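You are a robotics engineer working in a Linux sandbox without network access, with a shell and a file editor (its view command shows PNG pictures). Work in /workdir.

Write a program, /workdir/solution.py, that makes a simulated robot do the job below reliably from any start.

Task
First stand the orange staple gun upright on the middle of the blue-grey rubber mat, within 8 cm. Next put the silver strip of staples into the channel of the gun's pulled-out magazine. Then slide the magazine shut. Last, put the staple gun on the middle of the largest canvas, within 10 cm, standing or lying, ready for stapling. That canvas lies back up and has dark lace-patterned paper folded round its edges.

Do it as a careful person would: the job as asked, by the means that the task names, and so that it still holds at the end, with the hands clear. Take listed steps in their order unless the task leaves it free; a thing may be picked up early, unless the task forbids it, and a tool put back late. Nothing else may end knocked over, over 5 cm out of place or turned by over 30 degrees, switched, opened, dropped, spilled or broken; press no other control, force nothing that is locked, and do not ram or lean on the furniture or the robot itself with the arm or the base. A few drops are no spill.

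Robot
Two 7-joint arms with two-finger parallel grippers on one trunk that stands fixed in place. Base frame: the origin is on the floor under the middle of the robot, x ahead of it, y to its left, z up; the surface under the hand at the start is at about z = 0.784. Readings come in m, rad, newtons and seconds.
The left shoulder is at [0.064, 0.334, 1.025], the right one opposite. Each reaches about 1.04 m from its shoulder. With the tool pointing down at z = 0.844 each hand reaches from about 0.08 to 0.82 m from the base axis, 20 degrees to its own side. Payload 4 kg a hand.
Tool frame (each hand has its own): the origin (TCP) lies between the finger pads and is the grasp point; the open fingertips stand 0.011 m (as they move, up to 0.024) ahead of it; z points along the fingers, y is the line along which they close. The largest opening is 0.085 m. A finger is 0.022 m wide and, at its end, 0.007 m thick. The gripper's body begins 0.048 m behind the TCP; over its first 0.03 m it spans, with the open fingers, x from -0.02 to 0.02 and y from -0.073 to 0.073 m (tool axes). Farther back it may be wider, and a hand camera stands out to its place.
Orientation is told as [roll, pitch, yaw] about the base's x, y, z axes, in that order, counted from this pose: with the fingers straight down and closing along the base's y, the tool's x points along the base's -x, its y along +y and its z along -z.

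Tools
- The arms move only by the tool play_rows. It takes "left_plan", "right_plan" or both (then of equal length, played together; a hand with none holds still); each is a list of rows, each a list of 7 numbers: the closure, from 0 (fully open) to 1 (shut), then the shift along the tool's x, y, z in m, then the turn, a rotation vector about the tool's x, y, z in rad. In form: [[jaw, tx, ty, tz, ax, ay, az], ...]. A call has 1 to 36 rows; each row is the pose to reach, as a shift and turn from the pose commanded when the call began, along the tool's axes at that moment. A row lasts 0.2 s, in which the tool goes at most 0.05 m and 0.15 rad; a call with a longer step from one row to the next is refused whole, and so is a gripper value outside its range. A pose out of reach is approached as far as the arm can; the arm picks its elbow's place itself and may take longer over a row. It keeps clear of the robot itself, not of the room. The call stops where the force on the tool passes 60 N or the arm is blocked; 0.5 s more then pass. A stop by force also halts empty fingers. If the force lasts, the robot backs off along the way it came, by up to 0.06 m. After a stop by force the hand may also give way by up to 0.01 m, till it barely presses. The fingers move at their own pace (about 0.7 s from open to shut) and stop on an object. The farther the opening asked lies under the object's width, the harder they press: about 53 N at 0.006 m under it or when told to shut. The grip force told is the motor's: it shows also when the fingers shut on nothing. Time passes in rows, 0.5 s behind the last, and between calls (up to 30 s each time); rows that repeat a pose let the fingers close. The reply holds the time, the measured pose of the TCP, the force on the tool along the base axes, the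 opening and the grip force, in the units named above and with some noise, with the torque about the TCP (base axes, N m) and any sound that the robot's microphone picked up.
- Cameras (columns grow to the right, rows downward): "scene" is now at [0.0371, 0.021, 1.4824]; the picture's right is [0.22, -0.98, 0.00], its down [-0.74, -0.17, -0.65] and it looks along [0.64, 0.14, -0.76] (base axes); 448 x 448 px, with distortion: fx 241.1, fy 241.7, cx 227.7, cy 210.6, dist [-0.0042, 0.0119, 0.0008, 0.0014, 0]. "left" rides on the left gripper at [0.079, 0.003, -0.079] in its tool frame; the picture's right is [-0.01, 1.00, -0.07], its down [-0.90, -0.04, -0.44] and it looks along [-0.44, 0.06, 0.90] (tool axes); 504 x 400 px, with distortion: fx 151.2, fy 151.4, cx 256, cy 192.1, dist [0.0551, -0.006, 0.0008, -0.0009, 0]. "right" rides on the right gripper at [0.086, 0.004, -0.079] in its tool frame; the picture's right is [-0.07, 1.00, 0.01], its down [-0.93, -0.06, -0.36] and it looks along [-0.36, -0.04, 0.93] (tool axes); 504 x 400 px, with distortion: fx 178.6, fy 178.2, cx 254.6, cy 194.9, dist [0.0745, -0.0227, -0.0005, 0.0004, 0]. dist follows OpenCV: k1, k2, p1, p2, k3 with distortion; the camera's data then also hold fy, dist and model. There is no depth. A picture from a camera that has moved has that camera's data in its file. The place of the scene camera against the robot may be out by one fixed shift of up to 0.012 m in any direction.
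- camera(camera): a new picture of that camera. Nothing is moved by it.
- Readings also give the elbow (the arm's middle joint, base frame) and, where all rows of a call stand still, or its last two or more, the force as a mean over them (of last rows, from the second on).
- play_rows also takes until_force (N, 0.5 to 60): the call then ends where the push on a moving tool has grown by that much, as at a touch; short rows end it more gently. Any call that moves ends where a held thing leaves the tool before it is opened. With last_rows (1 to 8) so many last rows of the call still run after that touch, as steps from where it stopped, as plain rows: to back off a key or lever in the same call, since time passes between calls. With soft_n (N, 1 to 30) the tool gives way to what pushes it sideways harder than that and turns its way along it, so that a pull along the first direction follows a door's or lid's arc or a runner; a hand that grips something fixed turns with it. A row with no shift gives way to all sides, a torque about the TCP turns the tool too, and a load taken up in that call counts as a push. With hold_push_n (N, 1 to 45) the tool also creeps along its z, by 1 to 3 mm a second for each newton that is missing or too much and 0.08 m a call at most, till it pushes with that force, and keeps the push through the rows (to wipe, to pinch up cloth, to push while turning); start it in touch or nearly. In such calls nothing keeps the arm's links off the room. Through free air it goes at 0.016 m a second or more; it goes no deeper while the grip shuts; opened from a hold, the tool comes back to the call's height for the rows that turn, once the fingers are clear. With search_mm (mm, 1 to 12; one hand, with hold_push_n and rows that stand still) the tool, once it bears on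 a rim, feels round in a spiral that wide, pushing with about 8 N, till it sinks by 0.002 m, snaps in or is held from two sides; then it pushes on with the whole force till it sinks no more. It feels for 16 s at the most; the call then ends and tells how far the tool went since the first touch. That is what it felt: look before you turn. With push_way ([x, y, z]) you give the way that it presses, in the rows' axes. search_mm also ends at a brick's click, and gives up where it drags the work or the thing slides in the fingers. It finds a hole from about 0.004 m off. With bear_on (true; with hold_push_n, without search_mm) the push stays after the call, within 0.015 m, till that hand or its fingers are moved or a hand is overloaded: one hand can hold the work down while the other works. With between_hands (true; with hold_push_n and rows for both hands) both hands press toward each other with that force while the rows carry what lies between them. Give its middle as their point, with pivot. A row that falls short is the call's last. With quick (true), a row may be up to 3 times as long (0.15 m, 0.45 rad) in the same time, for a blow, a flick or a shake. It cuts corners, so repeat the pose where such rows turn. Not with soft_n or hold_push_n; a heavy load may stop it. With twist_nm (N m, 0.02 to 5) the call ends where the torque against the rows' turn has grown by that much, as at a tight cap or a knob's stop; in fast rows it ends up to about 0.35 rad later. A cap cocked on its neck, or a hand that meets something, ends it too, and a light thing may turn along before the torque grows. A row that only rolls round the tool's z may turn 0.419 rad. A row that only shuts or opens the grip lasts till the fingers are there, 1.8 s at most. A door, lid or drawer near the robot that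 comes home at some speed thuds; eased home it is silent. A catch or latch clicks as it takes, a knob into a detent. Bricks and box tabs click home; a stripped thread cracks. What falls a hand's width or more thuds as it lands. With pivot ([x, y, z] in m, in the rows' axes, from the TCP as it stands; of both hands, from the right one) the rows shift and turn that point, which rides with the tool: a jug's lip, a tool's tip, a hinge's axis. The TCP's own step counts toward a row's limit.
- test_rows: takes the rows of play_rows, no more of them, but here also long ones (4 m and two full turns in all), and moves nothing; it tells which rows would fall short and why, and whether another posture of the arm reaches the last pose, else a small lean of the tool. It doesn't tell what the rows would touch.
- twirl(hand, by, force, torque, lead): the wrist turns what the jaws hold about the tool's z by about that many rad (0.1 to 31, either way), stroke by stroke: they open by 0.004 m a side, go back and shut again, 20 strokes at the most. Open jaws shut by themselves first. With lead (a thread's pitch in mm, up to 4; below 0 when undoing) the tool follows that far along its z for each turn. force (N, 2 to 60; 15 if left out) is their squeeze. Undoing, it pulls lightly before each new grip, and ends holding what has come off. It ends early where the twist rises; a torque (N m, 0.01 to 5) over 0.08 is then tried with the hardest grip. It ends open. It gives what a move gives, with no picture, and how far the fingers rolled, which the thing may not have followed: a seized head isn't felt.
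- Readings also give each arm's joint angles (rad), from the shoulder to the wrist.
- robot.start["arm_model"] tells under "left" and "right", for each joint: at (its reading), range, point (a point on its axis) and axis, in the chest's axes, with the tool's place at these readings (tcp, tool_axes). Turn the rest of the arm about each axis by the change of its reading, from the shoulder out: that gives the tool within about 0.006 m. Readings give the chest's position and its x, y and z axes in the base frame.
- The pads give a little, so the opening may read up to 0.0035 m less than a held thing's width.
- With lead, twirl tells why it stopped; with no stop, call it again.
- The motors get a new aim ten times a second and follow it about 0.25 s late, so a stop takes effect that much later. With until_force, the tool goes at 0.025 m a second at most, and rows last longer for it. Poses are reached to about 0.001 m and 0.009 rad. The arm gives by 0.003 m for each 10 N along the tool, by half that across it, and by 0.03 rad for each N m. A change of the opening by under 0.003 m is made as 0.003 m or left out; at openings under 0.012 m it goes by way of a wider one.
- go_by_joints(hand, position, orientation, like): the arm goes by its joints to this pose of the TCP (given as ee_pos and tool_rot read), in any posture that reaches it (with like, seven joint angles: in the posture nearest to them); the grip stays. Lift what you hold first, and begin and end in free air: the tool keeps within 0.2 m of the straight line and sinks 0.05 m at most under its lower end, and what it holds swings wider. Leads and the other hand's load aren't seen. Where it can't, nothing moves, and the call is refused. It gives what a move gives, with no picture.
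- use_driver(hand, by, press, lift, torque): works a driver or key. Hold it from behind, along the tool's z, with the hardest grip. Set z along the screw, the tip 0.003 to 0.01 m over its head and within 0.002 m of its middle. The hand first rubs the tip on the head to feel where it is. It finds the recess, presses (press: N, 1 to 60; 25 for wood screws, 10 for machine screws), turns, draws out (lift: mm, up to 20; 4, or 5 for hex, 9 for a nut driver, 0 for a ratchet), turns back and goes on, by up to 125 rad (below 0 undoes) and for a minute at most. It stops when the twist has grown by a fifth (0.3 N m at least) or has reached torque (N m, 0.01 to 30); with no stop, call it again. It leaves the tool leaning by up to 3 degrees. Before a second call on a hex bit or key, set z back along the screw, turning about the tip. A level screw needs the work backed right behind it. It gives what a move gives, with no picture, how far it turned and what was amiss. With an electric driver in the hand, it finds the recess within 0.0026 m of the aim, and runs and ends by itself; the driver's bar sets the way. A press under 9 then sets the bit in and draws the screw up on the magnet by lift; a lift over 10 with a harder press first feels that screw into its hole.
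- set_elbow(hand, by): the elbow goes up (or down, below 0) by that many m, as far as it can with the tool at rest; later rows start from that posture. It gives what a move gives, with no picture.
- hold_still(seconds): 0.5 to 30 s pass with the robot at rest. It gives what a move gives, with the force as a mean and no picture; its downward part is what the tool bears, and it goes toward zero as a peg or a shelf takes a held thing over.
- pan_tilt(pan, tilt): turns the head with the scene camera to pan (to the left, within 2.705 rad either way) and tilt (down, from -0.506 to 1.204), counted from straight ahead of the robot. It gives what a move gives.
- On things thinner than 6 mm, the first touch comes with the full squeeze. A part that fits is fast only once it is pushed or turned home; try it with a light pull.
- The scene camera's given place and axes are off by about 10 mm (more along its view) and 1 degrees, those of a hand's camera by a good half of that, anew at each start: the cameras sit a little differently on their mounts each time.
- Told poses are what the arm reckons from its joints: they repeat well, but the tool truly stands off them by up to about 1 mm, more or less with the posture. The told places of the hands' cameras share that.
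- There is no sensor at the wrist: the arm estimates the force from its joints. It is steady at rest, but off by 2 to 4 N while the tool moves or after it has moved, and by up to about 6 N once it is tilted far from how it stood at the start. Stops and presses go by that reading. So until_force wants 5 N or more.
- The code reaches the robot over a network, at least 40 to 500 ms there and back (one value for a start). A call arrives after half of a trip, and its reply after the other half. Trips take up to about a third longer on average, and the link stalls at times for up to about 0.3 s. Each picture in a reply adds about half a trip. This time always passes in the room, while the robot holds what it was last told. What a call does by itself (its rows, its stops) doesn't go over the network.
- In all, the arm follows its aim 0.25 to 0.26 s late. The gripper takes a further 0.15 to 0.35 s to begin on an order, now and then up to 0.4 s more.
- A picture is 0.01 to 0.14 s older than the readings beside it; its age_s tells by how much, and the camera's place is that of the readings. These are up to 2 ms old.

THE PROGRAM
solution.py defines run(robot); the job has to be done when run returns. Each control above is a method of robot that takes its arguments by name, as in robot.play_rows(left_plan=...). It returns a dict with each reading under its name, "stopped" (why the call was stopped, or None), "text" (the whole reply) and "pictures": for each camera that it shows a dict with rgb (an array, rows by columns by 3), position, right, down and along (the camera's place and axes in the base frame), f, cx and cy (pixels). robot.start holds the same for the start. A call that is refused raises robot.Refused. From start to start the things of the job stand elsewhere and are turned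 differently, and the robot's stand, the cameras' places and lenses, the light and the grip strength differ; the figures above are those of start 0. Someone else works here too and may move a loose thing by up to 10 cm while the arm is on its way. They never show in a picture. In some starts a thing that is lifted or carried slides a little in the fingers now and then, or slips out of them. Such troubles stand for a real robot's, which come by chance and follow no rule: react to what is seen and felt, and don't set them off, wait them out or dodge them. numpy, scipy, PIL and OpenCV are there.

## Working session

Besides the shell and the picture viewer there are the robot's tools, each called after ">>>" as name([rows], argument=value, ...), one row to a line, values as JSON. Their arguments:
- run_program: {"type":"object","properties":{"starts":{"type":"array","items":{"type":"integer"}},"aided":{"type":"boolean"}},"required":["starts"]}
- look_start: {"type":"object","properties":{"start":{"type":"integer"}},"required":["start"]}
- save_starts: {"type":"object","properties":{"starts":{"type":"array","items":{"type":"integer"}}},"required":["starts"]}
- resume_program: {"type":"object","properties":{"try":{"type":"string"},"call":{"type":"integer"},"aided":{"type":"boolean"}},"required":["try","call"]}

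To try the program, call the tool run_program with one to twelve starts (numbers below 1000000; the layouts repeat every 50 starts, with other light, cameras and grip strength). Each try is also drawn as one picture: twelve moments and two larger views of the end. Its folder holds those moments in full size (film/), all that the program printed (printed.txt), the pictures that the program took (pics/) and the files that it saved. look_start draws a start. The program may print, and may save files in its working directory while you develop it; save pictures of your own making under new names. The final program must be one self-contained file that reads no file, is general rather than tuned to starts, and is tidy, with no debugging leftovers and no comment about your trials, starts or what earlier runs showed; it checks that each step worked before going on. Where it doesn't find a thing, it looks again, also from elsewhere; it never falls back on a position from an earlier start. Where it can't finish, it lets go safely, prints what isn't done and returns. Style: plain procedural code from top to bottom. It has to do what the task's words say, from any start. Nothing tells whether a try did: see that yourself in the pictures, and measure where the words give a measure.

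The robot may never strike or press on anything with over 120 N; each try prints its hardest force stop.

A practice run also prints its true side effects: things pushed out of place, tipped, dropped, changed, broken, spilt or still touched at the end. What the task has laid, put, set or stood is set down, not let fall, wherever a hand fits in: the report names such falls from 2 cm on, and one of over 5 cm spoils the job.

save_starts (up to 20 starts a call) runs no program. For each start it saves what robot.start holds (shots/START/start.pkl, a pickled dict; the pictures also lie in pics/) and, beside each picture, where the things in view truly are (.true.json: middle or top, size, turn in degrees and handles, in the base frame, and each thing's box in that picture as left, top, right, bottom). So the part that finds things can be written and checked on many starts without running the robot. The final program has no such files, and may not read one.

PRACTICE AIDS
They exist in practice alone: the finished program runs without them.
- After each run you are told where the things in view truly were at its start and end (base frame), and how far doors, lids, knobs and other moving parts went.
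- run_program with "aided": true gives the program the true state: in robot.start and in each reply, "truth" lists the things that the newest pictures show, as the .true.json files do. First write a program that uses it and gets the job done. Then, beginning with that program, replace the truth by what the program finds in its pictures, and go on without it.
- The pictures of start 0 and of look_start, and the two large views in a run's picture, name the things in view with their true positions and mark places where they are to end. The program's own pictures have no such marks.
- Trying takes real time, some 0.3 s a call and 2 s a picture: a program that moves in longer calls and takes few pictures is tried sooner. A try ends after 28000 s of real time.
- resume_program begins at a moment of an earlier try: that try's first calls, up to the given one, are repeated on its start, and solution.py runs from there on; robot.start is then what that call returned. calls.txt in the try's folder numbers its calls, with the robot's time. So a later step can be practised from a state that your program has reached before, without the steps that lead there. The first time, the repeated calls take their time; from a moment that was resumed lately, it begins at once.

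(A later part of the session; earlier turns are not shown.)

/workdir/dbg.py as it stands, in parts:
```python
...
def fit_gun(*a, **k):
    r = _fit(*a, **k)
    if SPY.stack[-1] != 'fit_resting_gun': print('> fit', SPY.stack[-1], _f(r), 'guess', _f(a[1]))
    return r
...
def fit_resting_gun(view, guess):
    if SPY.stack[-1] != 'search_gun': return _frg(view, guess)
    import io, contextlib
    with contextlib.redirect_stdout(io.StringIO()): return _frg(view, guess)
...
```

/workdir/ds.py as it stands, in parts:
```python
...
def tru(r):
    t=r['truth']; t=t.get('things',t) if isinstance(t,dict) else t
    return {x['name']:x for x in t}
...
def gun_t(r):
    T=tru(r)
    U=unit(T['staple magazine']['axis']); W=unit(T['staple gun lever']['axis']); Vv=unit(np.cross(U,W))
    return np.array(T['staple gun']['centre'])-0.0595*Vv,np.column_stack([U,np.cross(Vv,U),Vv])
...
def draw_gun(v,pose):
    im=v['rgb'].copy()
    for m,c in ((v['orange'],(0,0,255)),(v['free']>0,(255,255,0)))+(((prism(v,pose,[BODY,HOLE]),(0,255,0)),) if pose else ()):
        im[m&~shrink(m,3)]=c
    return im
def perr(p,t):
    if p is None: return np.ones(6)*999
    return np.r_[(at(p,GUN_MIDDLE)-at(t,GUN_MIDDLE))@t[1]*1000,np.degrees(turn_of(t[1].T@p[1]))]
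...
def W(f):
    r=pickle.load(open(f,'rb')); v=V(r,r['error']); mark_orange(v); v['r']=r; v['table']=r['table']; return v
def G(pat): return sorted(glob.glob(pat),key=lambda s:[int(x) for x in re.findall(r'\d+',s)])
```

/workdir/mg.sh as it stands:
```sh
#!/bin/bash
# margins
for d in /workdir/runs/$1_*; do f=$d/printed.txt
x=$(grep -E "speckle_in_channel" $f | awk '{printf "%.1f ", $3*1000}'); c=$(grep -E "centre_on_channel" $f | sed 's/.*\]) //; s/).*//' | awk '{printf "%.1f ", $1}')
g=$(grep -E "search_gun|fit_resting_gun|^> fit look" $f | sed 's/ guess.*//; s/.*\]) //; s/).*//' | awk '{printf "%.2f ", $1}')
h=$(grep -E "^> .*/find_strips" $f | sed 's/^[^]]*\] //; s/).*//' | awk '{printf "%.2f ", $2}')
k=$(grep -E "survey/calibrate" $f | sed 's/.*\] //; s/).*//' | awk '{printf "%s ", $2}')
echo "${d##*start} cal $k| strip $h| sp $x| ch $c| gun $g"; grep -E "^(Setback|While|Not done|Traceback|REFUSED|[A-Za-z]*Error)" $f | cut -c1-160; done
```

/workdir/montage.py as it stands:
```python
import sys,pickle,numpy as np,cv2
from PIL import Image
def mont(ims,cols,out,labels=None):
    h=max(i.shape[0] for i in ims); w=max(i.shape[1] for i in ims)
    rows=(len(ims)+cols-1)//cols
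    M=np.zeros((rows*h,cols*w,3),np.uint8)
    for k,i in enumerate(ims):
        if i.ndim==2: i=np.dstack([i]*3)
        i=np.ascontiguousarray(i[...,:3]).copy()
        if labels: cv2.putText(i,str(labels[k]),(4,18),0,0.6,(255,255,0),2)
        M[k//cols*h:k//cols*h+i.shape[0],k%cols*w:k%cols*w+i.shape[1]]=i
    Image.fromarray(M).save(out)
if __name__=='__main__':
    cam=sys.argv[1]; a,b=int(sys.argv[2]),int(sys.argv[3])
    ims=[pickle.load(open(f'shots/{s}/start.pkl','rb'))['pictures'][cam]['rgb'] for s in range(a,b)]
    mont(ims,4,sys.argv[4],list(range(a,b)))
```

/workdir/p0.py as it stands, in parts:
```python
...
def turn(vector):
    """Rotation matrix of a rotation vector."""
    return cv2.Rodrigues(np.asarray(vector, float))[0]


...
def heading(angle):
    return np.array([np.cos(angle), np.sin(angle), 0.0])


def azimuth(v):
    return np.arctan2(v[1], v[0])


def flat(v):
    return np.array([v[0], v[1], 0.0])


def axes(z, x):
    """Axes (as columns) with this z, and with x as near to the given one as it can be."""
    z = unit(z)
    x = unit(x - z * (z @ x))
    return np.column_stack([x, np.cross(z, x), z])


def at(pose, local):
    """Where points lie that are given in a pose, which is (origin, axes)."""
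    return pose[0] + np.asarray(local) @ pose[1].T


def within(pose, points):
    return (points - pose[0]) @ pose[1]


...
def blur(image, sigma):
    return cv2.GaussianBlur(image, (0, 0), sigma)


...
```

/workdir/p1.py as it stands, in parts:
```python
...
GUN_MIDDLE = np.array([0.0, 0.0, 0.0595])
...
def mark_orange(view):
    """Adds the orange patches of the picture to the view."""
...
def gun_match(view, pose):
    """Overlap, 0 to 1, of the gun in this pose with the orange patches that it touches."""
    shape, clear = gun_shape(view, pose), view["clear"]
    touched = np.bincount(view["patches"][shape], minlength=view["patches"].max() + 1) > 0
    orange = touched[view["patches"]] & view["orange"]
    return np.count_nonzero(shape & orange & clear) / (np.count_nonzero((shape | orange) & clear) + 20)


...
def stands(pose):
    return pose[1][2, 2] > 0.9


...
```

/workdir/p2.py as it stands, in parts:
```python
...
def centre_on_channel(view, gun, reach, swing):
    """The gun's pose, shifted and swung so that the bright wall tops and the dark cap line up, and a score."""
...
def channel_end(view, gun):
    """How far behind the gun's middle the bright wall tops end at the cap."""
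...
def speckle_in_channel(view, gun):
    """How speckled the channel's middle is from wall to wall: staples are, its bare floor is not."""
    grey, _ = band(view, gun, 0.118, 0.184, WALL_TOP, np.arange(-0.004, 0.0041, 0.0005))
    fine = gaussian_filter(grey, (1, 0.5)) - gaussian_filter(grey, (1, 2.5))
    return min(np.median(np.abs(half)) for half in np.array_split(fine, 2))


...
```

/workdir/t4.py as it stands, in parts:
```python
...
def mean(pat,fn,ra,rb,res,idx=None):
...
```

>>> run_program(starts=[32034,32135,32236,32338,32400,32501,32602,32703,32805,32906,33009,33111], aided=true)

```text
start 32034: the program ran to its end; ended at 335 s after 198 calls; force stops 0; side effects: none; picture: runs/064_start32034/film.png
truly, at the start (base frame, m): staple gun middle [0.508, -0.21, 0.789], turned -156.0 degrees; iron rest top [0.377, 0.165, 0.781], turned -84.0 degrees; strip of staples middle [0.448, 0.44, 0.779], turned -8.0 degrees; staple channel top [0.445, -0.067, 0.789], turned -156.0 degrees; staple magazine middle [0.449, -0.05, 0.789], slid to 0.095 (shut 0.0, open 0.095); large canvas middle [0.785, 0.075, 0.784], turned -46.0 degrees; staple gun lever middle [0.584, -0.201, 0.789], turned to -0.0 degrees (shut 0.0, open 27.0); silicone iron rest middle [0.377, 0.165, 0.778], turned -84.0 degrees; staple lifter middle [0.594, 0.511, 0.787], turned -1.0 degrees; claw hammer middle [0.639, 0.381, 0.789], turned 17.0 degrees
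truly, at the end (base frame, m): staple gun middle [0.785, 0.071, 0.836], turned -81.0 degrees; iron rest top [0.377, 0.165, 0.781], turned -84.0 degrees; strip of staples middle [15.066, -30.172, -100.001], turned -1.0 degrees; staple channel top [0.836, 0.079, 0.78], turned -81.0 degrees; staple magazine middle [0.853, 0.081, 0.785], slid to 0.0 (shut 0.0, open 0.095); large canvas middle [0.786, 0.075, 0.784], turned -46.0 degrees; staple lifter middle [0.594, 0.511, 0.787], turned -1.0 degrees; staple box middle [0.529, 0.603, 0.785], turned -52.0 degrees; pine offcut middle [0.521, 0.737, 0.785], turned -12.0 degrees; silicone iron rest middle [0.377, 0.165, 0.778], turned -84.0 degrees; small canvas middle [0.672, -0.613, 0.784], turned -83.0 degrees; sanding block middle [0.524, 0.847, 0.79], turned -2.0 degrees; teal dotted cotton middle [0.673, -0.613, 0.776], its own corners [[0.521, -0.492, 0.776], [0.551, -0.761, 0.776], [0.821, -0.732, 0.776], [0.791, -0.464, 0.776]], 100% lying open
truly, parts that move: staple magazine slides from 0 (shut) to 95 (open) mm: 95 at the start, -0 to 95 on the way, 0 at the end; staple gun lever turns from 0 (shut) to 27 (open) degrees: -0 at the start, -0 to -0 on the way, -0 at the end

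start 32135: the program ran to its end; ended at 354 s after 188 calls; force stops 0; side effects: none; picture: runs/064_start32135/film.png
truly, at the start (base frame, m): staple gun middle [0.549, -0.225, 0.791], turned 165.0 degrees; iron rest top [0.408, -0.007, 0.781], turned -94.0 degrees; strip of staples middle [0.594, 0.223, 0.78], turned 47.0 degrees; staple channel top [0.493, -0.08, 0.794], turned 165.0 degrees; staple magazine middle [0.497, -0.063, 0.794], slid to 0.0948 (shut 0.0, open 0.095); large canvas middle [0.883, 0.085, 0.784], turned -20.0 degrees; staple gun lever middle [0.626, -0.22, 0.789], turned to -0.0 degrees (shut 0.0, open 27.0); silicone iron rest middle [0.408, -0.007, 0.779], turned -94.0 degrees
truly, at the end (base frame, m): staple gun middle [0.882, 0.084, 0.837], turned -63.0 degrees; iron rest top [0.409, -0.007, 0.781], turned -94.0 degrees; strip of staples middle [13.651, -30.851, -100.0], turned 0.0 degrees; staple channel top [0.927, 0.108, 0.78], turned -63.0 degrees; staple magazine middle [0.942, 0.115, 0.785], slid to 0.0 (shut 0.0, open 0.095); large canvas middle [0.883, 0.084, 0.784], turned -20.0 degrees; staple box middle [0.584, 0.588, 0.786], turned -72.0 degrees; staple lifter middle [0.657, 0.489, 0.787], turned -6.0 degrees; pine offcut middle [0.567, 0.737, 0.786], turned -51.0 degrees; silicone iron rest middle [0.409, -0.007, 0.779], turned -94.0 degrees
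truly, parts that move: staple magazine slides from 0 (shut) to 95 (open) mm: 94.8 at the start, -0 to 94.8 on the way, 0 at the end; staple gun lever turns from 0 (shut) to 27 (open) degrees: -0 at the start, -0 to -0 on the way, -0 at the end

start 32236: the program ran to its end; ended at 344 s after 186 calls; force stops 0; side effects: none; picture: runs/064_start32236/film.png
truly, at the start (base frame, m): staple gun middle [0.498, -0.275, 0.803], turned 161.0 degrees; iron rest top [0.364, 0.016, 0.793], turned 30.0 degrees; strip of staples middle [0.507, 0.219, 0.792], turned 28.0 degrees; staple channel top [0.451, -0.125, 0.806], turned 161.0 degrees; staple magazine middle [0.456, -0.109, 0.806], slid to 0.0948 (shut 0.0, open 0.095); large canvas middle [0.737, -0.005, 0.796], turned 173.0 degrees; staple gun lever middle [0.575, -0.273, 0.801], turned to -0.0 degrees (shut 0.0, open 27.0); silicone iron rest middle [0.364, 0.016, 0.791], turned 30.0 degrees; black lace paper middle [0.735, -0.007, 0.792], its own corners [[0.89, 0.129, 0.805], [0.604, 0.156, 0.81], [0.566, -0.138, 0.788], [0.852, -0.174, 0.807]], 86% lying open; staple lifter middle [0.646, 0.424, 0.799], turned -15.0 degrees
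truly, at the end (base frame, m): staple gun middle [0.726, -0.013, 0.849], turned -54.0 degrees; iron rest top [0.364, 0.016, 0.793], turned 30.0 degrees; strip of staples middle [11.709, -31.642, -99.988], turned -1.0 degrees; staple channel top [0.767, 0.017, 0.792], turned -54.0 degrees; staple magazine middle [0.781, 0.027, 0.797], slid to 0.0 (shut 0.0, open 0.095); large canvas middle [0.735, -0.006, 0.796], turned 173.0 degrees; staple box middle [0.582, 0.533, 0.798], turned -134.0 degrees; staple lifter middle [0.646, 0.424, 0.799], turned -15.0 degrees; pine offcut middle [0.575, 0.698, 0.798], turned -18.0 degrees; silicone iron rest middle [0.364, 0.016, 0.791], turned 30.0 degrees; sanding block middle [0.627, 0.774, 0.803], turned -9.0 degrees
truly, parts that move: staple magazine slides from 0 (shut) to 95 (open) mm: 94.8 at the start, 0 to 94.9 on the way, 0 at the end; staple gun lever turns from 0 (shut) to 27 (open) degrees: -0 at the start, -0 to 0.1 on the way, -0 at the end

start 32338: the program ran to its end; ended at 328 s after 186 calls; force stops 0; side effects: none; picture: runs/064_start32338/film.png
truly, at the start (base frame, m): staple gun middle [0.497, -0.215, 0.8], turned -166.0 degrees; iron rest top [0.454, 0.108, 0.791], turned -107.0 degrees; strip of staples middle [0.513, 0.291, 0.79], turned -170.0 degrees; staple channel top [0.458, -0.064, 0.8], turned -166.0 degrees; staple magazine middle [0.464, -0.048, 0.8], slid to 0.095 (shut 0.0, open 0.095); large canvas middle [0.924, 0.024, 0.794], turned -10.0 degrees; silicone iron rest middle [0.454, 0.108, 0.789], turned -107.0 degrees; staple gun lever middle [0.574, -0.218, 0.799], turned to -0.0 degrees (shut 0.0, open 27.0); staple lifter middle [0.686, 0.472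, 0.797], turned 5.0 degrees
truly, at the end (base frame, m): staple gun middle [0.926, 0.029, 0.847], turned -57.0 degrees; iron rest top [0.454, 0.109, 0.791], turned -107.0 degrees; strip of staples middle [10.16, -32.095, -99.99], turned 180.0 degrees; staple channel top [0.969, 0.057, 0.79], turned -57.0 degrees; staple magazine middle [0.983, 0.066, 0.795], slid to 0.0 (shut 0.0, open 0.095); large canvas middle [0.924, 0.024, 0.794], turned -10.0 degrees; staple lifter middle [0.686, 0.472, 0.797], turned 5.0 degrees; staple box middle [0.638, 0.586, 0.796], turned -68.0 degrees; small canvas middle [0.597, -0.639, 0.795], turned -92.0 degrees; teal dotted cotton middle [0.597, -0.64, 0.786], its own corners [[0.466, -0.496, 0.786], [0.454, -0.766, 0.786], [0.725, -0.781, 0.786], [0.737, -0.51, 0.787]], 100% lying open; pine offcut middle [0.622, 0.722, 0.796], turned -21.0 degrees
truly, parts that move: staple magazine slides from 0 (shut) to 95 (open) mm: 95 at the start, 0 to 95 on the way, 0 at the end; staple gun lever turns from 0 (shut) to 27 (open) degrees: -0 at the start, -0 to -0 on the way, -0 at the end

start 32400: the program ran to its end; ended at 385 s after 189 calls; force stops 0; side effects: none; picture: runs/064_start32400/film.png
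truly, at the start (base frame, m): staple gun middle [0.549, -0.161, 0.797], turned -153.0 degrees; iron rest top [0.451, 0.163, 0.789], turned -80.0 degrees; strip of staples middle [0.337, 0.401, 0.787], turned 62.0 degrees; staple channel top [0.478, -0.022, 0.797], turned -153.0 degrees; staple magazine middle [0.481, -0.004, 0.797], slid to 0.095 (shut 0.0, open 0.095); large canvas middle [0.913, 0.179, 0.792], turned -82.0 degrees; staple gun lever middle [0.625, -0.148, 0.797], turned to -0.0 degrees (shut 0.0, open 27.0); silicone iron rest middle [0.451, 0.163, 0.786], turned -80.0 degrees
truly, at the end (base frame, m): staple gun middle [0.898, 0.148, 0.844], turned -39.0 degrees; iron rest top [0.451, 0.163, 0.789], turned -81.0 degrees; strip of staples middle [16.732, -29.277, -99.993], turned -180.0 degrees; staple channel top [0.931, 0.187, 0.788], turned -39.0 degrees; staple magazine middle [0.941, 0.2, 0.793], slid to 0.0 (shut 0.0, open 0.095); large canvas middle [0.913, 0.179, 0.792], turned -82.0 degrees; staple lifter middle [0.596, 0.562, 0.795], turned -4.0 degrees; staple box middle [0.505, 0.656, 0.793], turned -32.0 degrees; pine offcut middle [0.511, 0.768, 0.793], turned -6.0 degrees; silicone iron rest middle [0.451, 0.163, 0.786], turned -81.0 degrees; small canvas middle [0.736, -0.554, 0.792], turned -80.0 degrees; sanding block middle [0.441, 0.894, 0.798], turned 0.0 degrees; teal dotted cotton middle [0.736, -0.555, 0.784], its own corners [[0.578, -0.442, 0.784], [0.623, -0.709, 0.784], [0.891, -0.666, 0.784], [0.846, -0.399, 0.784]], 100% lying open
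truly, parts that move: staple magazine slides from 0 (shut) to 95 (open) mm: 95 at the start, -0 to 95 on the way, 0 at the end; staple gun lever turns from 0 (shut) to 27 (open) degrees: -0 at the start, -0 to -0 on the way, -0 at the end

start 32501: the program ran to its end; ended at 369 s after 187 calls; force stops 0; side effects: none; picture: runs/064_start32501/film.png
truly, at the start (base frame, m): staple gun middle [0.514, -0.257, 0.789], turned 162.0 degrees; iron rest top [0.398, -0.001, 0.779], turned -98.0 degrees; strip of staples middle [0.652, 0.203, 0.778], turned -178.0 degrees; staple channel top [0.464, -0.109, 0.792], turned 162.0 degrees; staple magazine middle [0.469, -0.092, 0.792], slid to 0.0948 (shut 0.0, open 0.095); large canvas middle [0.91, 0.03, 0.782], turned 86.0 degrees; staple gun lever middle [0.591, -0.254, 0.787], turned to -0.0 degrees (shut 0.0, open 27.0); silicone iron rest middle [0.398, -0.001, 0.777], turned -98.0 degrees
truly, at the end (base frame, m): staple gun middle [0.903, 0.036, 0.835], turned -51.0 degrees; iron rest top [0.398, -0.001, 0.779], turned -98.0 degrees; strip of staples middle [12.413, -31.37, -100.002], turned -179.0 degrees; staple channel top [0.942, 0.068, 0.779], turned -51.0 degrees; staple magazine middle [0.956, 0.078, 0.783], slid to 0.0 (shut 0.0, open 0.095); large canvas middle [0.91, 0.03, 0.782], turned 86.0 degrees; staple box middle [0.589, 0.554, 0.784], turned -151.0 degrees; staple lifter middle [0.651, 0.453, 0.785], turned -8.0 degrees; pine offcut middle [0.555, 0.71, 0.784], turned -13.0 degrees; silicone iron rest middle [0.398, -0.001, 0.777], turned -98.0 degrees
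truly, parts that move: staple magazine slides from 0 (shut) to 95 (open) mm: 94.8 at the start, -0 to 94.9 on the way, 0 at the end; staple gun lever turns from 0 (shut) to 27 (open) degrees: -0 at the start, -0 to -0 on the way, -0 at the end

start 32602: the program ran to its end; ended at 328 s after 186 calls; force stops 0; side effects: none; picture: runs/064_start32602/film.png
truly, at the start (base frame, m): staple gun middle [0.522, -0.202, 0.788], turned 166.0 degrees; iron rest top [0.438, 0.076, 0.779], turned 139.0 degrees; strip of staples middle [0.466, 0.299, 0.777], turned -24.0 degrees; staple channel top [0.466, -0.056, 0.791], turned 166.0 degrees; staple magazine middle [0.47, -0.039, 0.791], slid to 0.0949 (shut 0.0, open 0.095); large canvas middle [0.936, 0.154, 0.782], turned 177.0 degrees; staple gun lever middle [0.599, -0.196, 0.786], turned to -0.0 degrees (shut 0.0, open 27.0); silicone iron rest middle [0.438, 0.076, 0.776], turned 139.0 degrees
truly, at the end (base frame, m): staple gun middle [0.896, 0.149, 0.834], turned -36.0 degrees; iron rest top [0.438, 0.076, 0.779], turned 139.0 degrees; strip of staples middle [13.686, -30.802, -100.003], turned 5.0 degrees; staple channel top [0.926, 0.19, 0.778], turned -36.0 degrees; staple magazine middle [0.936, 0.204, 0.782], slid to 0.0 (shut 0.0, open 0.095); large canvas middle [0.936, 0.154, 0.782], turned 177.0 degrees; staple lifter middle [0.63, 0.503, 0.784], turned -2.0 degrees; staple box middle [0.565, 0.61, 0.783], turned -114.0 degrees; pine offcut middle [0.543, 0.765, 0.783], turned -34.0 degrees; small canvas middle [0.667, -0.612, 0.782], turned -86.0 degrees; teal dotted cotton middle [0.667, -0.613, 0.774], its own corners [[0.521, -0.485, 0.774], [0.539, -0.755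, 0.774], [0.81, -0.738, 0.774], [0.792, -0.469, 0.774]], 100% lying open
truly, parts that move: staple magazine slides from 0 (shut) to 95 (open) mm: 94.9 at the start, 0 to 95 on the way, 0 at the end; staple gun lever turns from 0 (shut) to 27 (open) degrees: -0 at the start, -0 to -0 on the way, -0 at the end

start 32703: the program ran to its end; ended at 366 s after 192 calls; force stops 0; side effects: none; picture: runs/064_start32703/film.png
truly, at the start (base frame, m): staple gun middle [0.504, -0.236, 0.803], turned 161.0 degrees; iron rest top [0.414, -0.015, 0.791], turned -6.0 degrees; strip of staples middle [0.32, 0.171, 0.79], turned -49.0 degrees; staple channel top [0.441, -0.093, 0.81], turned 161.0 degrees; staple magazine middle [0.445, -0.075, 0.81], slid to 0.095 (shut 0.0, open 0.095); large canvas middle [0.748, -0.145, 0.794], turned 7.0 degrees; silicone iron rest middle [0.414, -0.015, 0.789], turned -6.0 degrees; staple gun lever middle [0.58, -0.226, 0.798], turned to -0.0 degrees (shut 0.0, open 27.0)
truly, at the end (base frame, m): staple gun middle [0.727, -0.148, 0.847], turned -49.0 degrees; iron rest top [0.414, -0.015, 0.791], turned -6.0 degrees; strip of staples middle [15.122, -30.168, -99.99], turned 2.0 degrees; staple channel top [0.765, -0.114, 0.791], turned -49.0 degrees; staple magazine middle [0.778, -0.103, 0.795], slid to 0.0 (shut 0.0, open 0.095); large canvas middle [0.748, -0.145, 0.794], turned 7.0 degrees; staple box middle [0.5, 0.576, 0.796], turned -50.0 degrees; staple lifter middle [0.579, 0.475, 0.797], turned 18.0 degrees; pine offcut middle [0.507, 0.741, 0.796], turned -15.0 degrees; staple gun lever middle [0.731, -0.144, 0.924], turned to -0.0 degrees (shut 0.0, open 27.0); silicone iron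 rest middle [0.414, -0.015, 0.789], turned -6.0 degrees; black lace paper middle [0.749, -0.143, 0.79], its own corners [[0.633, -0.313, 0.803], [0.917, -0.269, 0.808], [0.88, 0.026, 0.786], [0.595, -0.01, 0.805]], 86% lying open; small canvas middle [0.669, -0.638, 0.795], turned -83.0 degrees
truly, parts that move: staple magazine slides from 0 (shut) to 95 (open) mm: 95 at the start, -0 to 95 on the way, 0 at the end; staple gun lever turns from 0 (shut) to 27 (open) degrees: -0 at the start, -0 to -0 on the way, -0 at the end

start 32805: the program ran to its end; ended at 441 s after 222 calls; force stops 0; side effects: none; picture: runs/064_start32805/film.png
truly, at the start (base frame, m): staple gun middle [0.539, -0.257, 0.804], turned 163.0 degrees; iron rest top [0.397, -0.047, 0.795], turned 103.0 degrees; strip of staples middle [0.466, 0.155, 0.793], turned 171.0 degrees; staple channel top [0.487, -0.11, 0.807], turned 163.0 degrees; staple magazine middle [0.492, -0.093, 0.807], slid to 0.0948 (shut 0.0, open 0.095); large canvas middle [0.982, 0.049, 0.798], turned 93.0 degrees; silicone iron rest middle [0.397, -0.047, 0.792], turned 103.0 degrees; staple gun lever middle [0.616, -0.254, 0.802], turned to -0.0 degrees (shut 0.0, open 27.0)
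truly, at the end (base frame, m): staple gun middle [0.958, 0.033, 0.85], turned -47.0 degrees; iron rest top [0.398, -0.047, 0.795], turned 103.0 degrees; strip of staples middle [12.748, -31.25, -99.987], turned 180.0 degrees; staple channel top [0.996, 0.068, 0.794], turned -47.0 degrees; staple magazine middle [1.008, 0.08, 0.798], slid to 0.0 (shut 0.0, open 0.095); large canvas middle [0.982, 0.049, 0.798], turned 93.0 degrees; staple box middle [0.61, 0.555, 0.799], turned -112.0 degrees; staple lifter middle [0.664, 0.456, 0.8], turned -10.0 degrees; silicone iron rest middle [0.398, -0.047, 0.792], turned 103.0 degrees; pine offcut middle [0.581, 0.712, 0.799], turned -26.0 degrees
truly, parts that move: staple magazine slides from 0 (shut) to 95 (open) mm: 94.8 at the start, -0 to 94.8 on the way, 0 at the end; staple gun lever turns from 0 (shut) to 27 (open) degrees: -0 at the start, -0 to -0 on the way, -0 at the end

start 32906: the program ran to its end; ended at 389 s after 217 calls; force stops 0; side effects: none; picture: runs/064_start32906/film.png
truly, at the start (base frame, m): staple gun middle [0.579, -0.359, 0.798], turned 166.0 degrees; iron rest top [0.531, -0.123, 0.789], turned 80.0 degrees; strip of staples middle [0.343, 0.308, 0.787], turned 14.0 degrees; staple channel top [0.52, -0.215, 0.801], turned 166.0 degrees; staple magazine middle [0.524, -0.198, 0.801], slid to 0.0949 (shut 0.0, open 0.095); large canvas middle [0.935, -0.032, 0.792], turned -169.0 degrees; silicone iron rest middle [0.531, -0.123, 0.786], turned 80.0 degrees; staple gun lever middle [0.655, -0.352, 0.796], turned to -0.0 degrees (shut 0.0, open 27.0); staple lifter middle [0.686, 0.362, 0.794], turned 0.0 degrees
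truly, at the end (base frame, m): staple gun middle [0.923, -0.04, 0.844], turned -46.0 degrees; iron rest top [0.531, -0.124, 0.789], turned 80.0 degrees; strip of staples middle [14.291, -30.717, -99.993], turned 0.0 degrees; staple channel top [0.959, -0.004, 0.788], turned -46.0 degrees; staple magazine middle [0.971, 0.008, 0.792], slid to 0.0 (shut 0.0, open 0.095); large canvas middle [0.935, -0.032, 0.792], turned -169.0 degrees; silicone iron rest middle [0.531, -0.124, 0.786], turned 80.0 degrees; pine offcut middle [0.583, 0.588, 0.793], turned 29.0 degrees; staple box middle [0.603, 0.452, 0.793], turned -82.0 degrees; sanding block middle [0.623, 0.697, 0.798], turned -4.0 degrees; staple lifter middle [0.686, 0.362, 0.794], turned 0.0 degrees
truly, parts that move: staple magazine slides from 0 (shut) to 95 (open) mm: 94.9 at the start, -0 to 94.9 on the way, 0 at the end; staple gun lever turns from 0 (shut) to 27 (open) degrees: -0 at the start, -0 to -0 on the way, -0 at the end

start 33009: the program ran to its end; ended at 332 s after 194 calls; force stops 0; side effects: none; picture: runs/064_start33009/film.png
truly, at the start (base frame, m): staple gun middle [0.493, -0.271, 0.793], turned 158.0 degrees; iron rest top [0.467, 0.03, 0.784], turned 9.0 degrees; strip of staples middle [0.334, 0.264, 0.782], turned -86.0 degrees; staple channel top [0.455, -0.119, 0.796], turned 158.0 degrees; staple magazine middle [0.461, -0.103, 0.796], slid to 0.0948 (shut 0.0, open 0.095); large canvas middle [0.784, -0.126, 0.787], turned 177.0 degrees; silicone iron rest middle [0.467, 0.03, 0.781], turned 9.0 degrees; staple gun lever middle [0.57, -0.274, 0.791], turned to -0.0 degrees (shut 0.0, open 27.0)
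truly, at the end (base frame, m): staple gun middle [0.773, -0.127, 0.839], turned -49.0 degrees; iron rest top [0.468, 0.03, 0.784], turned 9.0 degrees; strip of staples middle [9.814, -32.251, -99.998], turned -2.0 degrees; staple channel top [0.812, -0.094, 0.783], turned -49.0 degrees; staple magazine middle [0.824, -0.083, 0.787], slid to 0.0 (shut 0.0, open 0.095); large canvas middle [0.783, -0.126, 0.787], turned 177.0 degrees; staple box middle [0.636, 0.515, 0.788], turned -133.0 degrees; staple lifter middle [0.691, 0.419, 0.789], turned -7.0 degrees; staple gun lever middle [0.778, -0.124, 0.916], turned to -0.0 degrees (shut 0.0, open 27.0); pine offcut middle [0.66, 0.691, 0.788], turned -25.0 degrees; silicone iron rest middle [0.468, 0.03, 0.781], turned 9.0 degrees
truly, parts that move: staple magazine slides from 0 (shut) to 95 (open) mm: 94.8 at the start, -0 to 94.8 on the way, 0 at the end; staple gun lever turns from 0 (shut) to 27 (open) degrees: -0 at the start, -0 to -0 on the way, -0 at the end

start 33111: the program ran to its end; ended at 327 s after 191 calls; force stops 0; side effects: none; picture: runs/064_start33111/film.png
truly, at the start (base frame, m): staple gun middle [0.468, -0.327, 0.799], turned -164.0 degrees; iron rest top [0.456, -0.032, 0.791], turned 83.0 degrees; strip of staples middle [0.281, 0.117, 0.789], turned -19.0 degrees; staple channel top [0.424, -0.177, 0.799], turned -164.0 degrees; staple magazine middle [0.43, -0.16, 0.799], slid to 0.095 (shut 0.0, open 0.095); large canvas middle [0.934, -0.033, 0.794], turned -99.0 degrees; staple gun lever middle [0.545, -0.328, 0.799], turned to -0.0 degrees (shut 0.0, open 27.0); silicone iron rest middle [0.456, -0.032, 0.788], turned 83.0 degrees; claw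 hammer middle [0.681, 0.256, 0.8], turned -1.0 degrees; staple lifter middle [0.635, 0.38, 0.796], turned -12.0 degrees; small canvas middle [0.579, -0.748, 0.794], turned -91.0 degrees; teal dotted cotton middle [0.579, -0.748, 0.786], its own corners [[0.444, -0.609, 0.786], [0.439, -0.879, 0.786], [0.711, -0.886, 0.786], [0.716, -0.615, 0.786]], 100% lying open
truly, at the end (base frame, m): staple gun middle [0.931, -0.046, 0.846], turned -51.0 degrees; iron rest top [0.456, -0.032, 0.791], turned 83.0 degrees; strip of staples middle [10.988, -31.934, -99.991], turned 1.0 degrees; staple channel top [0.971, -0.014, 0.79], turned -51.0 degrees; staple magazine middle [0.985, -0.003, 0.794], slid to 0.0 (shut 0.0, open 0.095); large canvas middle [0.934, -0.033, 0.794], turned -99.0 degrees; staple box middle [0.59, 0.476, 0.795], turned -126.0 degrees; staple lifter middle [0.635, 0.38, 0.796], turned -12.0 degrees; pine offcut middle [0.608, 0.621, 0.795], turned -5.0 degrees; silicone iron rest middle [0.456, -0.032, 0.788], turned 83.0 degrees
truly, parts that move: staple magazine slides from 0 (shut) to 95 (open) mm: 95 at the start, 0 to 95 on the way, 0 at the end; staple gun lever turns from 0 (shut) to 27 (open) degrees: -0 at the start, -0 to -0 on the way, -0 at the end
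```

```bash
cd /workdir && ./mg.sh 064
```

```text
32034 cal 941 658 | strip 1.27 0.61 1.03 | sp 1.5 23.7 | ch 2.5 2.2 2.1 2.5 | gun 0.91 0.96 0.91 0.82 0.92 0.85 0.90 0.93 0.91 0.93 0.91 
REFUSED go_by_joints {'hand': 'right', 'position': [0.3883928053743373, -0.02956329636076667, 0.9506011442662288], 'orientation': [0.016057300716895817, 1.19379
32135 cal 1177 601 | strip 1.19 1.53 1.17 | sp 1.7 27.8 | ch 2.5 2.2 2.5 | gun 0.90 0.95 0.96 0.89 0.79 0.94 0.79 0.95 0.94 0.88 0.90 0.89 
32236 cal 694 403 | strip 1.13 1.56 1.11 | sp 1.3 29.3 | ch 2.7 2.1 2.7 | gun 0.88 0.95 0.88 0.84 0.97 0.85 0.96 0.93 0.88 0.91 0.83 
32338 cal 928 697 | strip 0.97 1.08 1.22 | sp 1.3 22.7 | ch 2.5 2.1 2.4 | gun 0.93 0.95 0.86 0.79 0.96 0.80 0.95 0.94 0.88 0.93 0.87 
32400 cal 879 811 | strip 1.34 1.09 1.20 | sp 1.2 11.2 | ch 1.6 1.5 1.6 | gun 0.84 0.95 0.95 0.88 0.83 0.92 0.83 0.92 0.92 0.89 0.86 0.90 
32501 cal 1402 671 | strip 0.67 1.08 0.99 | sp 1.2 18.1 | ch 2.2 2.0 2.1 | gun 0.89 0.95 0.90 0.82 0.94 0.81 0.95 0.95 0.89 0.94 0.87 
32602 cal 1199 615 | strip 0.92 1.08 1.54 | sp 1.1 18.0 | ch 2.4 2.0 2.3 | gun 0.92 0.97 0.96 0.90 0.82 0.96 0.83 0.94 0.94 0.89 0.90 0.91 
32703 cal 1355 230 | strip 0.93 1.29 1.37 | sp 1.1 20.7 | ch 2.4 2.2 2.3 | gun 0.93 0.95 0.86 0.79 0.95 0.79 0.95 0.94 0.88 0.77 0.70 0.86 
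32805 cal 983 550 | strip 0.88 1.19 1.36 | sp 0.8 21.0 | ch 2.5 2.2 2.5 | gun 0.92 0.96 0.97 0.90 0.79 0.94 0.78 0.95 0.95 0.89 0.94 0.00 0.91 0.90 0.92 
Setback while putting the gun on the canvas: the right hand lost its hold
32906 cal 871 525 | strip 1.09 1.16 1.27 | sp 1.7 24.9 | ch 2.5 2.1 2.2 2.5 | gun 0.85 0.96 0.96 0.68 0.87 0.87 0.94 0.84 0.94 0.93 0.68 0.86 0.88 0.85 
33009 cal 1077 373 | strip 0.92 1.18 1.51 | sp 1.0 12.8 | ch 2.1 1.8 1.8 | gun 0.94 0.95 0.80 0.83 0.94 0.82 0.95 0.97 0.80 0.94 0.93 0.85 
33111 cal 744 545 | strip 0.83 1.16 1.35 | sp 2.4 18.7 | ch 2.4 2.1 2.3 | gun 0.89 0.94 0.87 0.85 0.95 0.80 0.96 0.93 0.94 0.87 0.91 0.89 
```

```bash
cd /workdir && grep REFUSED runs/064_start32034/printed.txt | cut -c150-600; for r in $(ls runs | cut -c1-3 | sort -u | awk '$1>=36'); do ./mg.sh $r 2>/dev/null | grep -E "^[0-9]+ cal [0-9]" | sed "s/^/$r /"; done > /tmp/all.txt; wc -l /tmp/all.txt; python3 - <<'EOF'
import numpy as np
rows=[]
for l in open('/tmp/all.txt'):
    p=l.split('|'); name=' '.join(p[0].split()[:2])
    sp=[float(x) for x in p[2].split()[1:]]; ch=[float(x) for x in p[3].split()[1:]]; g=[float(x) for x in p[4].split()[1:]]
    if len(ch)>=3 and sp: rows.append((name,ch[-1],ch[-2],sp[0],sp[-1]))
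print(len(rows))
for k,n in ((1,'ch last'),(2,'ch seat'),(4,'sp loaded')):
    print(n,[(r[0],r[k]) for r in sorted(rows,key=lambda r:r[k])[:10]])
print('sp empty',[(r[0],r[3]) for r in sorted(rows,key=lambda r:-r[3])[:6]])
EOF
```

```text
17, 1.1937902012110673, -1.5635857825703496], 'like': [-0.8, 1.55, -1.7, 2.0, 1.423134732891542, 0.8, 0.12686526710845802]} it found no way there; nothing moved
76 /tmp/all.txt
75
ch last [('038 123', 1.6), ('064 32400', 1.6), ('054 7519', 1.7), ('057 21123', 1.7), ('050 259', 1.8), ('051 5716', 1.8), ('064 33009', 1.8), ('057 20203', 1.9), ('063 30929', 1.9), ('051 5613', 2.0)]
ch seat [('057 20510', 1.2), ('064 32400', 1.5), ('038 123', 1.6), ('054 7519', 1.6), ('057 20203', 1.6), ('057 21123', 1.6), ('063 30929', 1.6), ('050 259', 1.7), ('050 276', 1.7), ('051 5613', 1.7)]
sp loaded [('051 5716', 2.8), ('057 20510', 8.5), ('057 21123', 10.7), ('064 32400', 11.2), ('038 123', 12.1), ('064 33009', 12.8), ('063 30929', 14.1), ('054 7519', 14.5), ('054 7415', 14.7), ('063 30726', 15.1)]
sp empty [('038 134', 3.1), ('051 5716', 3.0), ('051 287', 2.9), ('038 1010', 2.4), ('050 287', 2.4), ('064 33111', 2.4)]
```

```bash
cd /workdir && cat ds.py | head -60; ls runs/064_start32703/*.pkl | xargs -n1 basename | tr '\n' ' '; echo; ls runs/064_start32400/*.pkl | xargs -n1 basename | tr '\n' ' '
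```

```text
import pickle,glob,numpy as np
np.set_printoptions(precision=4, suppress=True, linewidth=200)
def load(run,pat):
    return [pickle.load(open(f,'rb')) for f in sorted(glob.glob(f'{run}/s[0-9]*_{pat}.pkl'))]
def tru(r):
    t=r['truth']; t=t.get('things',t) if isinstance(t,dict) else t
    return {x['name']:x for x in t}
def start(run): return pickle.load(open(run+'/start.pkl','rb'))
RUNS=sorted(glob.glob('runs/009_start[2456]')+glob.glob('runs/010_*')+glob.glob('runs/011_*'),key=lambda s:int(s.split('start')[1]))
import re,time
exec(open('/workdir/p0.py').read())
def tool_of(r,h): return np.array(r[h+'_ee_pos']),Rotation.from_euler('xyz',r[h+'_tool_rot']).as_matrix()@DOWN
def V(r,err=None,cam=None):
    cam=cam or list(r['pictures'])[0]; v=make_view(r['pictures'][cam])
    if cam!='scene':
        if err is not None: v=corrected(v,err[cam])
        v['tcp'],v['tool']=tool_of(r,cam)
        v['free']=past_gripper(v,v['tcp'],v['tool'],r[cam+'_opening'])
    return v
def table_true(run):
    return tru(start(run))['strip of staples']['foot_top_z'][0]
import os
CAL=pickle.load(open('cal.pkl','rb')) if os.path.exists('cal.pkl') else {}
def gun_t(r):
    T=tru(r)
    U=unit(T['staple magazine']['axis']); W=unit(T['staple gun lever']['axis']); Vv=unit(np.cross(U,W))
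    return np.array(T['staple gun']['centre'])-0.0595*Vv,np.column_stack([U,np.cross(Vv,U),Vv])
exec(open('/workdir/p1.py').read())
from montage import mont
def draw_gun(v,pose):
    im=v['rgb'].copy()
    for m,c in ((v['orange'],(0,0,255)),(v['free']>0,(255,255,0)))+(((prism(v,pose,[BODY,HOLE]),(0,255,0)),) if pose else ()):
        im[m&~shrink(m,3)]=c
    return im
def perr(p,t):
    if p is None: return np.ones(6)*999
    return np.r_[(at(p,GUN_MIDDLE)-at(t,GUN_MIDDLE))@t[1]*1000,np.degrees(turn_of(t[1].T@p[1]))]
exec(open('/workdir/p2.py').read())
def W(f):
    r=pickle.load(open(f,'rb')); v=V(r,r['error']); mark_orange(v); v['r']=r; v['table']=r['table']; return v
def G(pat): return sorted(glob.glob(pat),key=lambda s:[int(x) for x in re.findall(r'\d+',s)])
s005_survey.pkl s008_survey.pkl s011_survey.pkl s014_survey.pkl s017_survey.pkl s020_survey.pkl s025_survey.pkl s028_survey.pkl s031_survey.pkl s034_survey.pkl s037_survey.pkl s042_find_gun.pkl s045_come_up_to_gun.pkl s050_check_grip.pkl s053_check_grip.pkl s056_check_grip.pkl s059_check_grip.pkl s072_find_gun.pkl s077_look_into_channel.pkl s080_look_into_channel.pkl s081_look_into_channel.pkl s082_look_into_channel.pkl s083_look_into_channel.pkl s088_hover_over_strip.pkl s089_hover_over_strip.pkl s090_hover_over_strip.pkl s091_hover_over_strip.pkl s094_hover_over_strip.pkl s095_hover_over_strip.pkl s096_hover_over_strip.pkl s097_hover_over_strip.pkl s113_seat_strip.pkl s114_seat_strip.pkl s115_seat_strip.pkl s116_seat_strip.pkl s129_look_into_channel.pkl s132_look_into_channel.pkl s133_look_into_channel.pkl s134_look_into_channel.pkl s135_look_into_channel.pkl s140_come_up_to_gun.pkl s156_find_flat_thing.pkl s159_find_flat_thing.pkl s162_find_gun.pkl s167_come_up_to_gun.pkl s170_come_up_to_gun.pkl s191_find_gun.pkl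 start.pkl 
s005_survey.pkl s008_survey.pkl s011_survey.pkl s014_survey.pkl s017_survey.pkl s020_survey.pkl s025_survey.pkl s028_survey.pkl s031_survey.pkl s034_survey.pkl s037_survey.pkl s042_find_gun.pkl s045_come_up_to_gun.pkl s048_come_up_to_gun.pkl s053_check_grip.pkl s056_check_grip.pkl s059_check_grip.pkl s062_check_grip.pkl s075_find_gun.pkl s080_look_into_channel.pkl s083_look_into_channel.pkl s084_look_into_channel.pkl s085_look_into_channel.pkl s086_look_into_channel.pkl s091_hover_over_strip.pkl s092_hover_over_strip.pkl s093_hover_over_strip.pkl s094_hover_over_strip.pkl s097_hover_over_strip.pkl s098_hover_over_strip.pkl s099_hover_over_strip.pkl s100_hover_over_strip.pkl s117_seat_strip.pkl s118_seat_strip.pkl s119_seat_strip.pkl s120_seat_strip.pkl s131_look_into_channel.pkl s134_look_into_channel.pkl s135_look_into_channel.pkl s136_look_into_channel.pkl s137_look_into_channel.pkl s142_come_up_to_gun.pkl s158_find_flat_thing.pkl s161_find_flat_thing.pkl s164_find_gun.pkl s169_come_up_to_gun.pkl s188_find_gun.pkl start.pkl 
```

```bash
cd /workdir && cat montage.py; grep -E "fit_resting_gun" runs/064_start32703/printed.txt | tail -2; grep -E "^   (167|170) pic" runs/064_start32703/printed.txt | cut -c1-120; cat > t64.py <<'EOF'
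from ds import *
ims=[]
for f in ['runs/064_start32703/s167_come_up_to_gun.pkl','runs/064_start32703/s170_come_up_to_gun.pkl']:
    v=W(f); t=gun_t(W('runs/064_start32703/s162_find_gun.pkl')['r'])
    p,m=fit_resting_gun(v,t); print(m,perr(p,t),gun_match(v,t))
    ims+= [v['rgb'],draw_gun(v,p)]
ims=ims[2:]
for f in ['runs/064_start32400/s137_look_into_channel.pkl','runs/064_start32400/s086_look_into_channel.pkl']:
    ims.append(W(f)['rgb'])
cv2.imwrite('v/a.png',np.vstack([np.hstack(ims[:2]),np.hstack(ims[2:])])[...,::-1])
EOF
python3 t64.py
```

```text
import sys,pickle,numpy as np,cv2
from PIL import Image
def mont(ims,cols,out,labels=None):
    h=max(i.shape[0] for i in ims); w=max(i.shape[1] for i in ims)
    rows=(len(ims)+cols-1)//cols
    M=np.zeros((rows*h,cols*w,3),np.uint8)
    for k,i in enumerate(ims):
        if i.ndim==2: i=np.dstack([i]*3)
        i=np.ascontiguousarray(i[...,:3]).copy()
        if labels: cv2.putText(i,str(labels[k]),(4,18),0,0.6,(255,255,0),2)
        M[k//cols*h:k//cols*h+i.shape[0],k%cols*w:k%cols*w+i.shape[1]]=i
    Image.fromarray(M).save(out)
if __name__=='__main__':
    cam=sys.argv[1]; a,b=int(sys.argv[2]),int(sys.argv[3])
    ims=[pickle.load(open(f'shots/{s}/start.pkl','rb'))['pictures'][cam]['rgb'] for s in range(a,b)]
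    mont(ims,4,sys.argv[4],list(range(a,b)))
> come_up_to_gun/fit_resting_gun (([ 0.4134 -0.0372  0.7899] rpy[-0.5 -0.5 90.5]) 0.7663) 0.0s
> come_up_to_gun/fit_resting_gun (([ 0.4138 -0.0396  0.7897] rpy[-0.4 -0.4 90.4]) 0.6976) 0.0s
   167 pic right TRUE ([ 0.413  -0.032   0.7915] rpy[ 0.   0.  90.6]) strip [15.122, -30.168, -99.99] 2.0/0 silic [0.414
   170 pic right TRUE ([ 0.413  -0.032   0.7915] rpy[ 0.   0.  90.6]) strip [15.122, -30.168, -99.99] 2.0/0 silic [0.414
0.8734006734006734 [-2.3315  0.1306 -0.062  -0.0529  0.1953 -0.2583] 0.8868055555555555
0.8192439862542955 [-4.2478 -0.1853 -0.157   0.0047  0.1486 -0.4404] 0.8785662033650329
```

View /workdir/v/a.png

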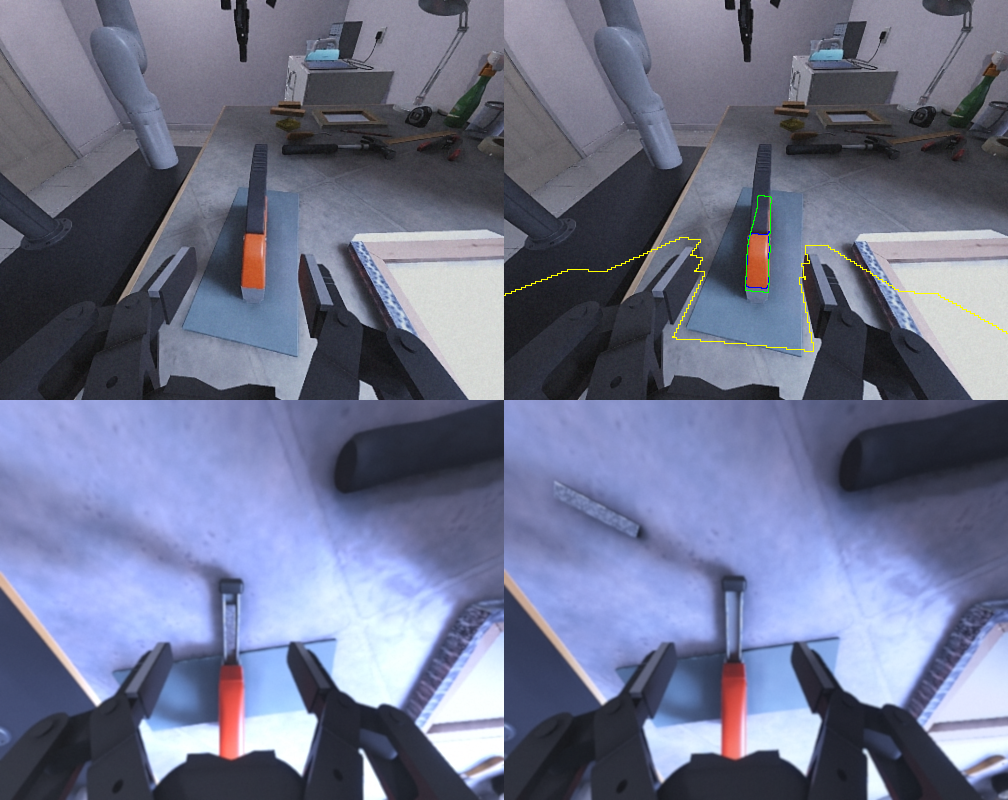

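```bash
cd /workdir && cat > t65.py <<'EOF'
from ds import *
rng=np.random.default_rng(0)
rows=[]
for run in G('runs/05[0147]_*')+G('runs/06[34]_*'):
    fs=G(run+'/s*_*.pkl'); last=None
    for f in fs:
        if not ('come_up' in f or 'find_gun' in f): continue
        v=W(f)
        try: t=gun_t(v['r'])
        except Exception:
            if last is None or 'staple gun' not in tru(v['r']) or norm(np.array(tru(v['r'])['staple gun']['centre'])-at(last,GUN_MIDDLE))>0.002: continue
            t=last
        last=t
        if 'come_up' not in f or not stands(t): continue
        for k in range(2):
            g=(t[0]+rng.normal(0,1,3)*[.002,.002,.001]*(1 if k==0 else 6)*[1,1,1 if k==0 else 1/6], turn(rng.normal(0,0.012)*Z)@t[1])
            p,m=fit_resting_gun(v,g); m0=gun_match(v,g)
            rows.append((f,k,within(t,v['pos'])[2],m0,m,*perr(g,t)[:2],*perr(p,t)[:2],gun_match(v,t)))
pickle.dump(rows,open('/tmp/r.pkl','wb'))
A=np.array([r[1:] for r in rows])
for k in (0,1):
  for hi in (0,1):
    B=A[(A[:,0]==k)&((A[:,1]>0.24)==hi)]
    best=np.where((B[:,2]>B[:,3])[:,None],B[:,4:6],B[:,6:8])
    q=[0,5,50,95,100]
    print(k,hi,len(B),'match',np.percentile(B[:,3],q),'best',np.percentile(B[:,2:4].max(1),q),'true',np.percentile(B[:,8],q))
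    print('   along fit',np.percentile(B[:,6],q).round(1),'best',np.percentile(best[:,0],q).round(1),' across fit',np.percentile(B[:,7],q).round(1),'best',np.percentile(best[:,1],q).round(1))
EOF
python3 t65.py
```

```text
0 0 85 match [0.9155 0.9184 0.9412 0.9537 0.9587] best [0.9155 0.9184 0.9421 0.9537 0.9587] true [0.8125 0.8513 0.9287 0.9579 0.9659]
   along fit [-3.  -2.6 -1.5 -0.4 -0. ] best [-3.  -2.6 -1.4 -0.2  0.6]  across fit [-4.3 -3.6 -1.1  2.6  3.2] best [-4.3 -3.6 -1.   2.5  3.2]
0 1 78 match [0.6549 0.8283 0.907  0.9366 0.9487] best [0.7295 0.834  0.9089 0.9366 0.9487] true [0.8061 0.8397 0.9012 0.9368 0.9587]
   along fit [-13.2  -3.7  -1.3  -0.    1.1] best [-7.2 -2.7 -1.3  0.2  1.9]  across fit [-3.9 -3.1  0.2  3.4  5. ] best [-3.9 -3.1  0.4  3.4  5. ]
1 0 85 match [0.912  0.9176 0.9396 0.9564 0.9655] best [0.912  0.9176 0.9396 0.9564 0.9655] true [0.8125 0.8513 0.9287 0.9579 0.9659]
   along fit [-3.  -2.6 -1.5 -0.5 -0. ] best [-3.  -2.6 -1.5 -0.5 -0. ]  across fit [-4.5 -3.8 -1.2  2.5  5.1] best [-4.5 -3.8 -1.2  2.5  5.1]
1 1 78 match [0.708  0.8383 0.9077 0.9394 0.9455] best [0.708  0.8383 0.9077 0.9394 0.9455] true [0.8061 0.8397 0.9012 0.9368 0.9587]
   along fit [-9.6 -3.6 -1.4  0.2  1.1] best [-9.6 -3.6 -1.4  0.2  1.1]  across fit [-4.8 -3.3  0.1  3.7  4.9] best [-4.8 -3.3  0.1  3.7  4.9]
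```

```bash
cd /workdir && cat > t66.py <<'EOF'
from ds import *
def upright(o,a): return o,axes(Z,heading(a))
for run in ['064_start32400','057_start21123','038_start123','054_start7519','064_start33009']:
    fs=G('runs/'+run+'/s*_look_into_channel.pkl')
    for grp in (fs[1:5],fs[-4:]):
        vs=[W(f) for f in grp]; v=vs[-1]
        rgb=np.mean([x['rgb'] for x in vs],0)
        t=None
        for f in fs:
            try: t=gun_t(W(f)['r'])
            except Exception: pass
        out=[]
        for s in (0,0.5,0.7,0.9):
            v['rgb']=(blur(rgb,s) if s else rgb).round().astype(np.uint8); mark_orange(v)
            g,m=fit_gun(v,t,[0.02,0.02,0.001,0.005,0.005,0.01]); g=upright(flat(g[0])+(v['table']+0.006)*Z,azimuth(g[1][:,0]))
            g,sc=centre_on_channel(v,g,0.014,0.06)
            out.append('ch %.2f end %.0f sp %.1f w %.1f'%(sc,1000*channel_end(v,g),1000*speckle_in_channel(v,g),1000*within(t,at(g,[.15,0,0]))[1]))
        print(run,' | '.join(out))
EOF
python3 t66.py
```

```text
064_start32400 ch 1.59 end 194 sp 1.1 w -0.1 | ch 1.47 end 194 sp 0.8 w -0.0 | ch 1.33 end 193 sp 0.7 w -0.1 | ch 1.19 end 194 sp 0.9 w -0.1
064_start32400 ch 1.59 end 194 sp 11.2 w -0.5 | ch 1.47 end 194 sp 9.8 w -0.5 | ch 1.31 end 194 sp 9.0 w -0.5 | ch 1.17 end 194 sp 8.0 w -0.6
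057_start21123 ch 1.72 end 193 sp 1.3 w -0.2 | ch 1.61 end 193 sp 1.2 w -0.3 | ch 1.46 end 193 sp 1.1 w -0.3 | ch 1.31 end 193 sp 0.9 w -0.3
057_start21123 ch 1.66 end 193 sp 10.3 w -0.3 | ch 1.55 end 193 sp 9.0 w -0.2 | ch 1.40 end 193 sp 8.1 w -0.2 | ch 1.26 end 192 sp 7.0 w -0.1
038_start123 ch 1.77 end 192 sp 1.2 w -0.3 | ch 1.65 end 192 sp 1.1 w -0.3 | ch 1.50 end 192 sp 1.0 w -0.3 | ch 1.36 end 192 sp 0.9 w -0.3
038_start123 ch 1.58 end 192 sp 12.2 w -0.1 | ch 1.47 end 192 sp 11.0 w -0.0 | ch 1.33 end 192 sp 9.7 w -0.1 | ch 1.20 end 192 sp 8.5 w 0.0
054_start7519 ch 1.74 end 194 sp 1.5 w 1.5 | ch 1.60 end 194 sp 1.4 w 1.5 | ch 1.42 end 194 sp 1.2 w 1.5 | ch 1.25 end 194 sp 1.0 w 1.5
054_start7519 ch 1.70 end 193 sp 13.8 w 1.3 | ch 1.54 end 193 sp 12.2 w 1.2 | ch 1.33 end 193 sp 10.1 w 1.3 | ch 1.15 end 193 sp 8.8 w 1.2
064_start33009 ch 2.06 end 191 sp 1.0 w -0.3 | ch 1.92 end 191 sp 0.9 w -0.4 | ch 1.73 end 191 sp 0.9 w -0.3 | ch 1.54 end 190 sp 0.8 w -0.4
064_start33009 ch 1.82 end 191 sp 13.2 w 0.1 | ch 1.67 end 191 sp 11.2 w 0.2 | ch 1.49 end 191 sp 10.1 w 0.2 | ch 1.30 end 191 sp 8.5 w 0.3
```

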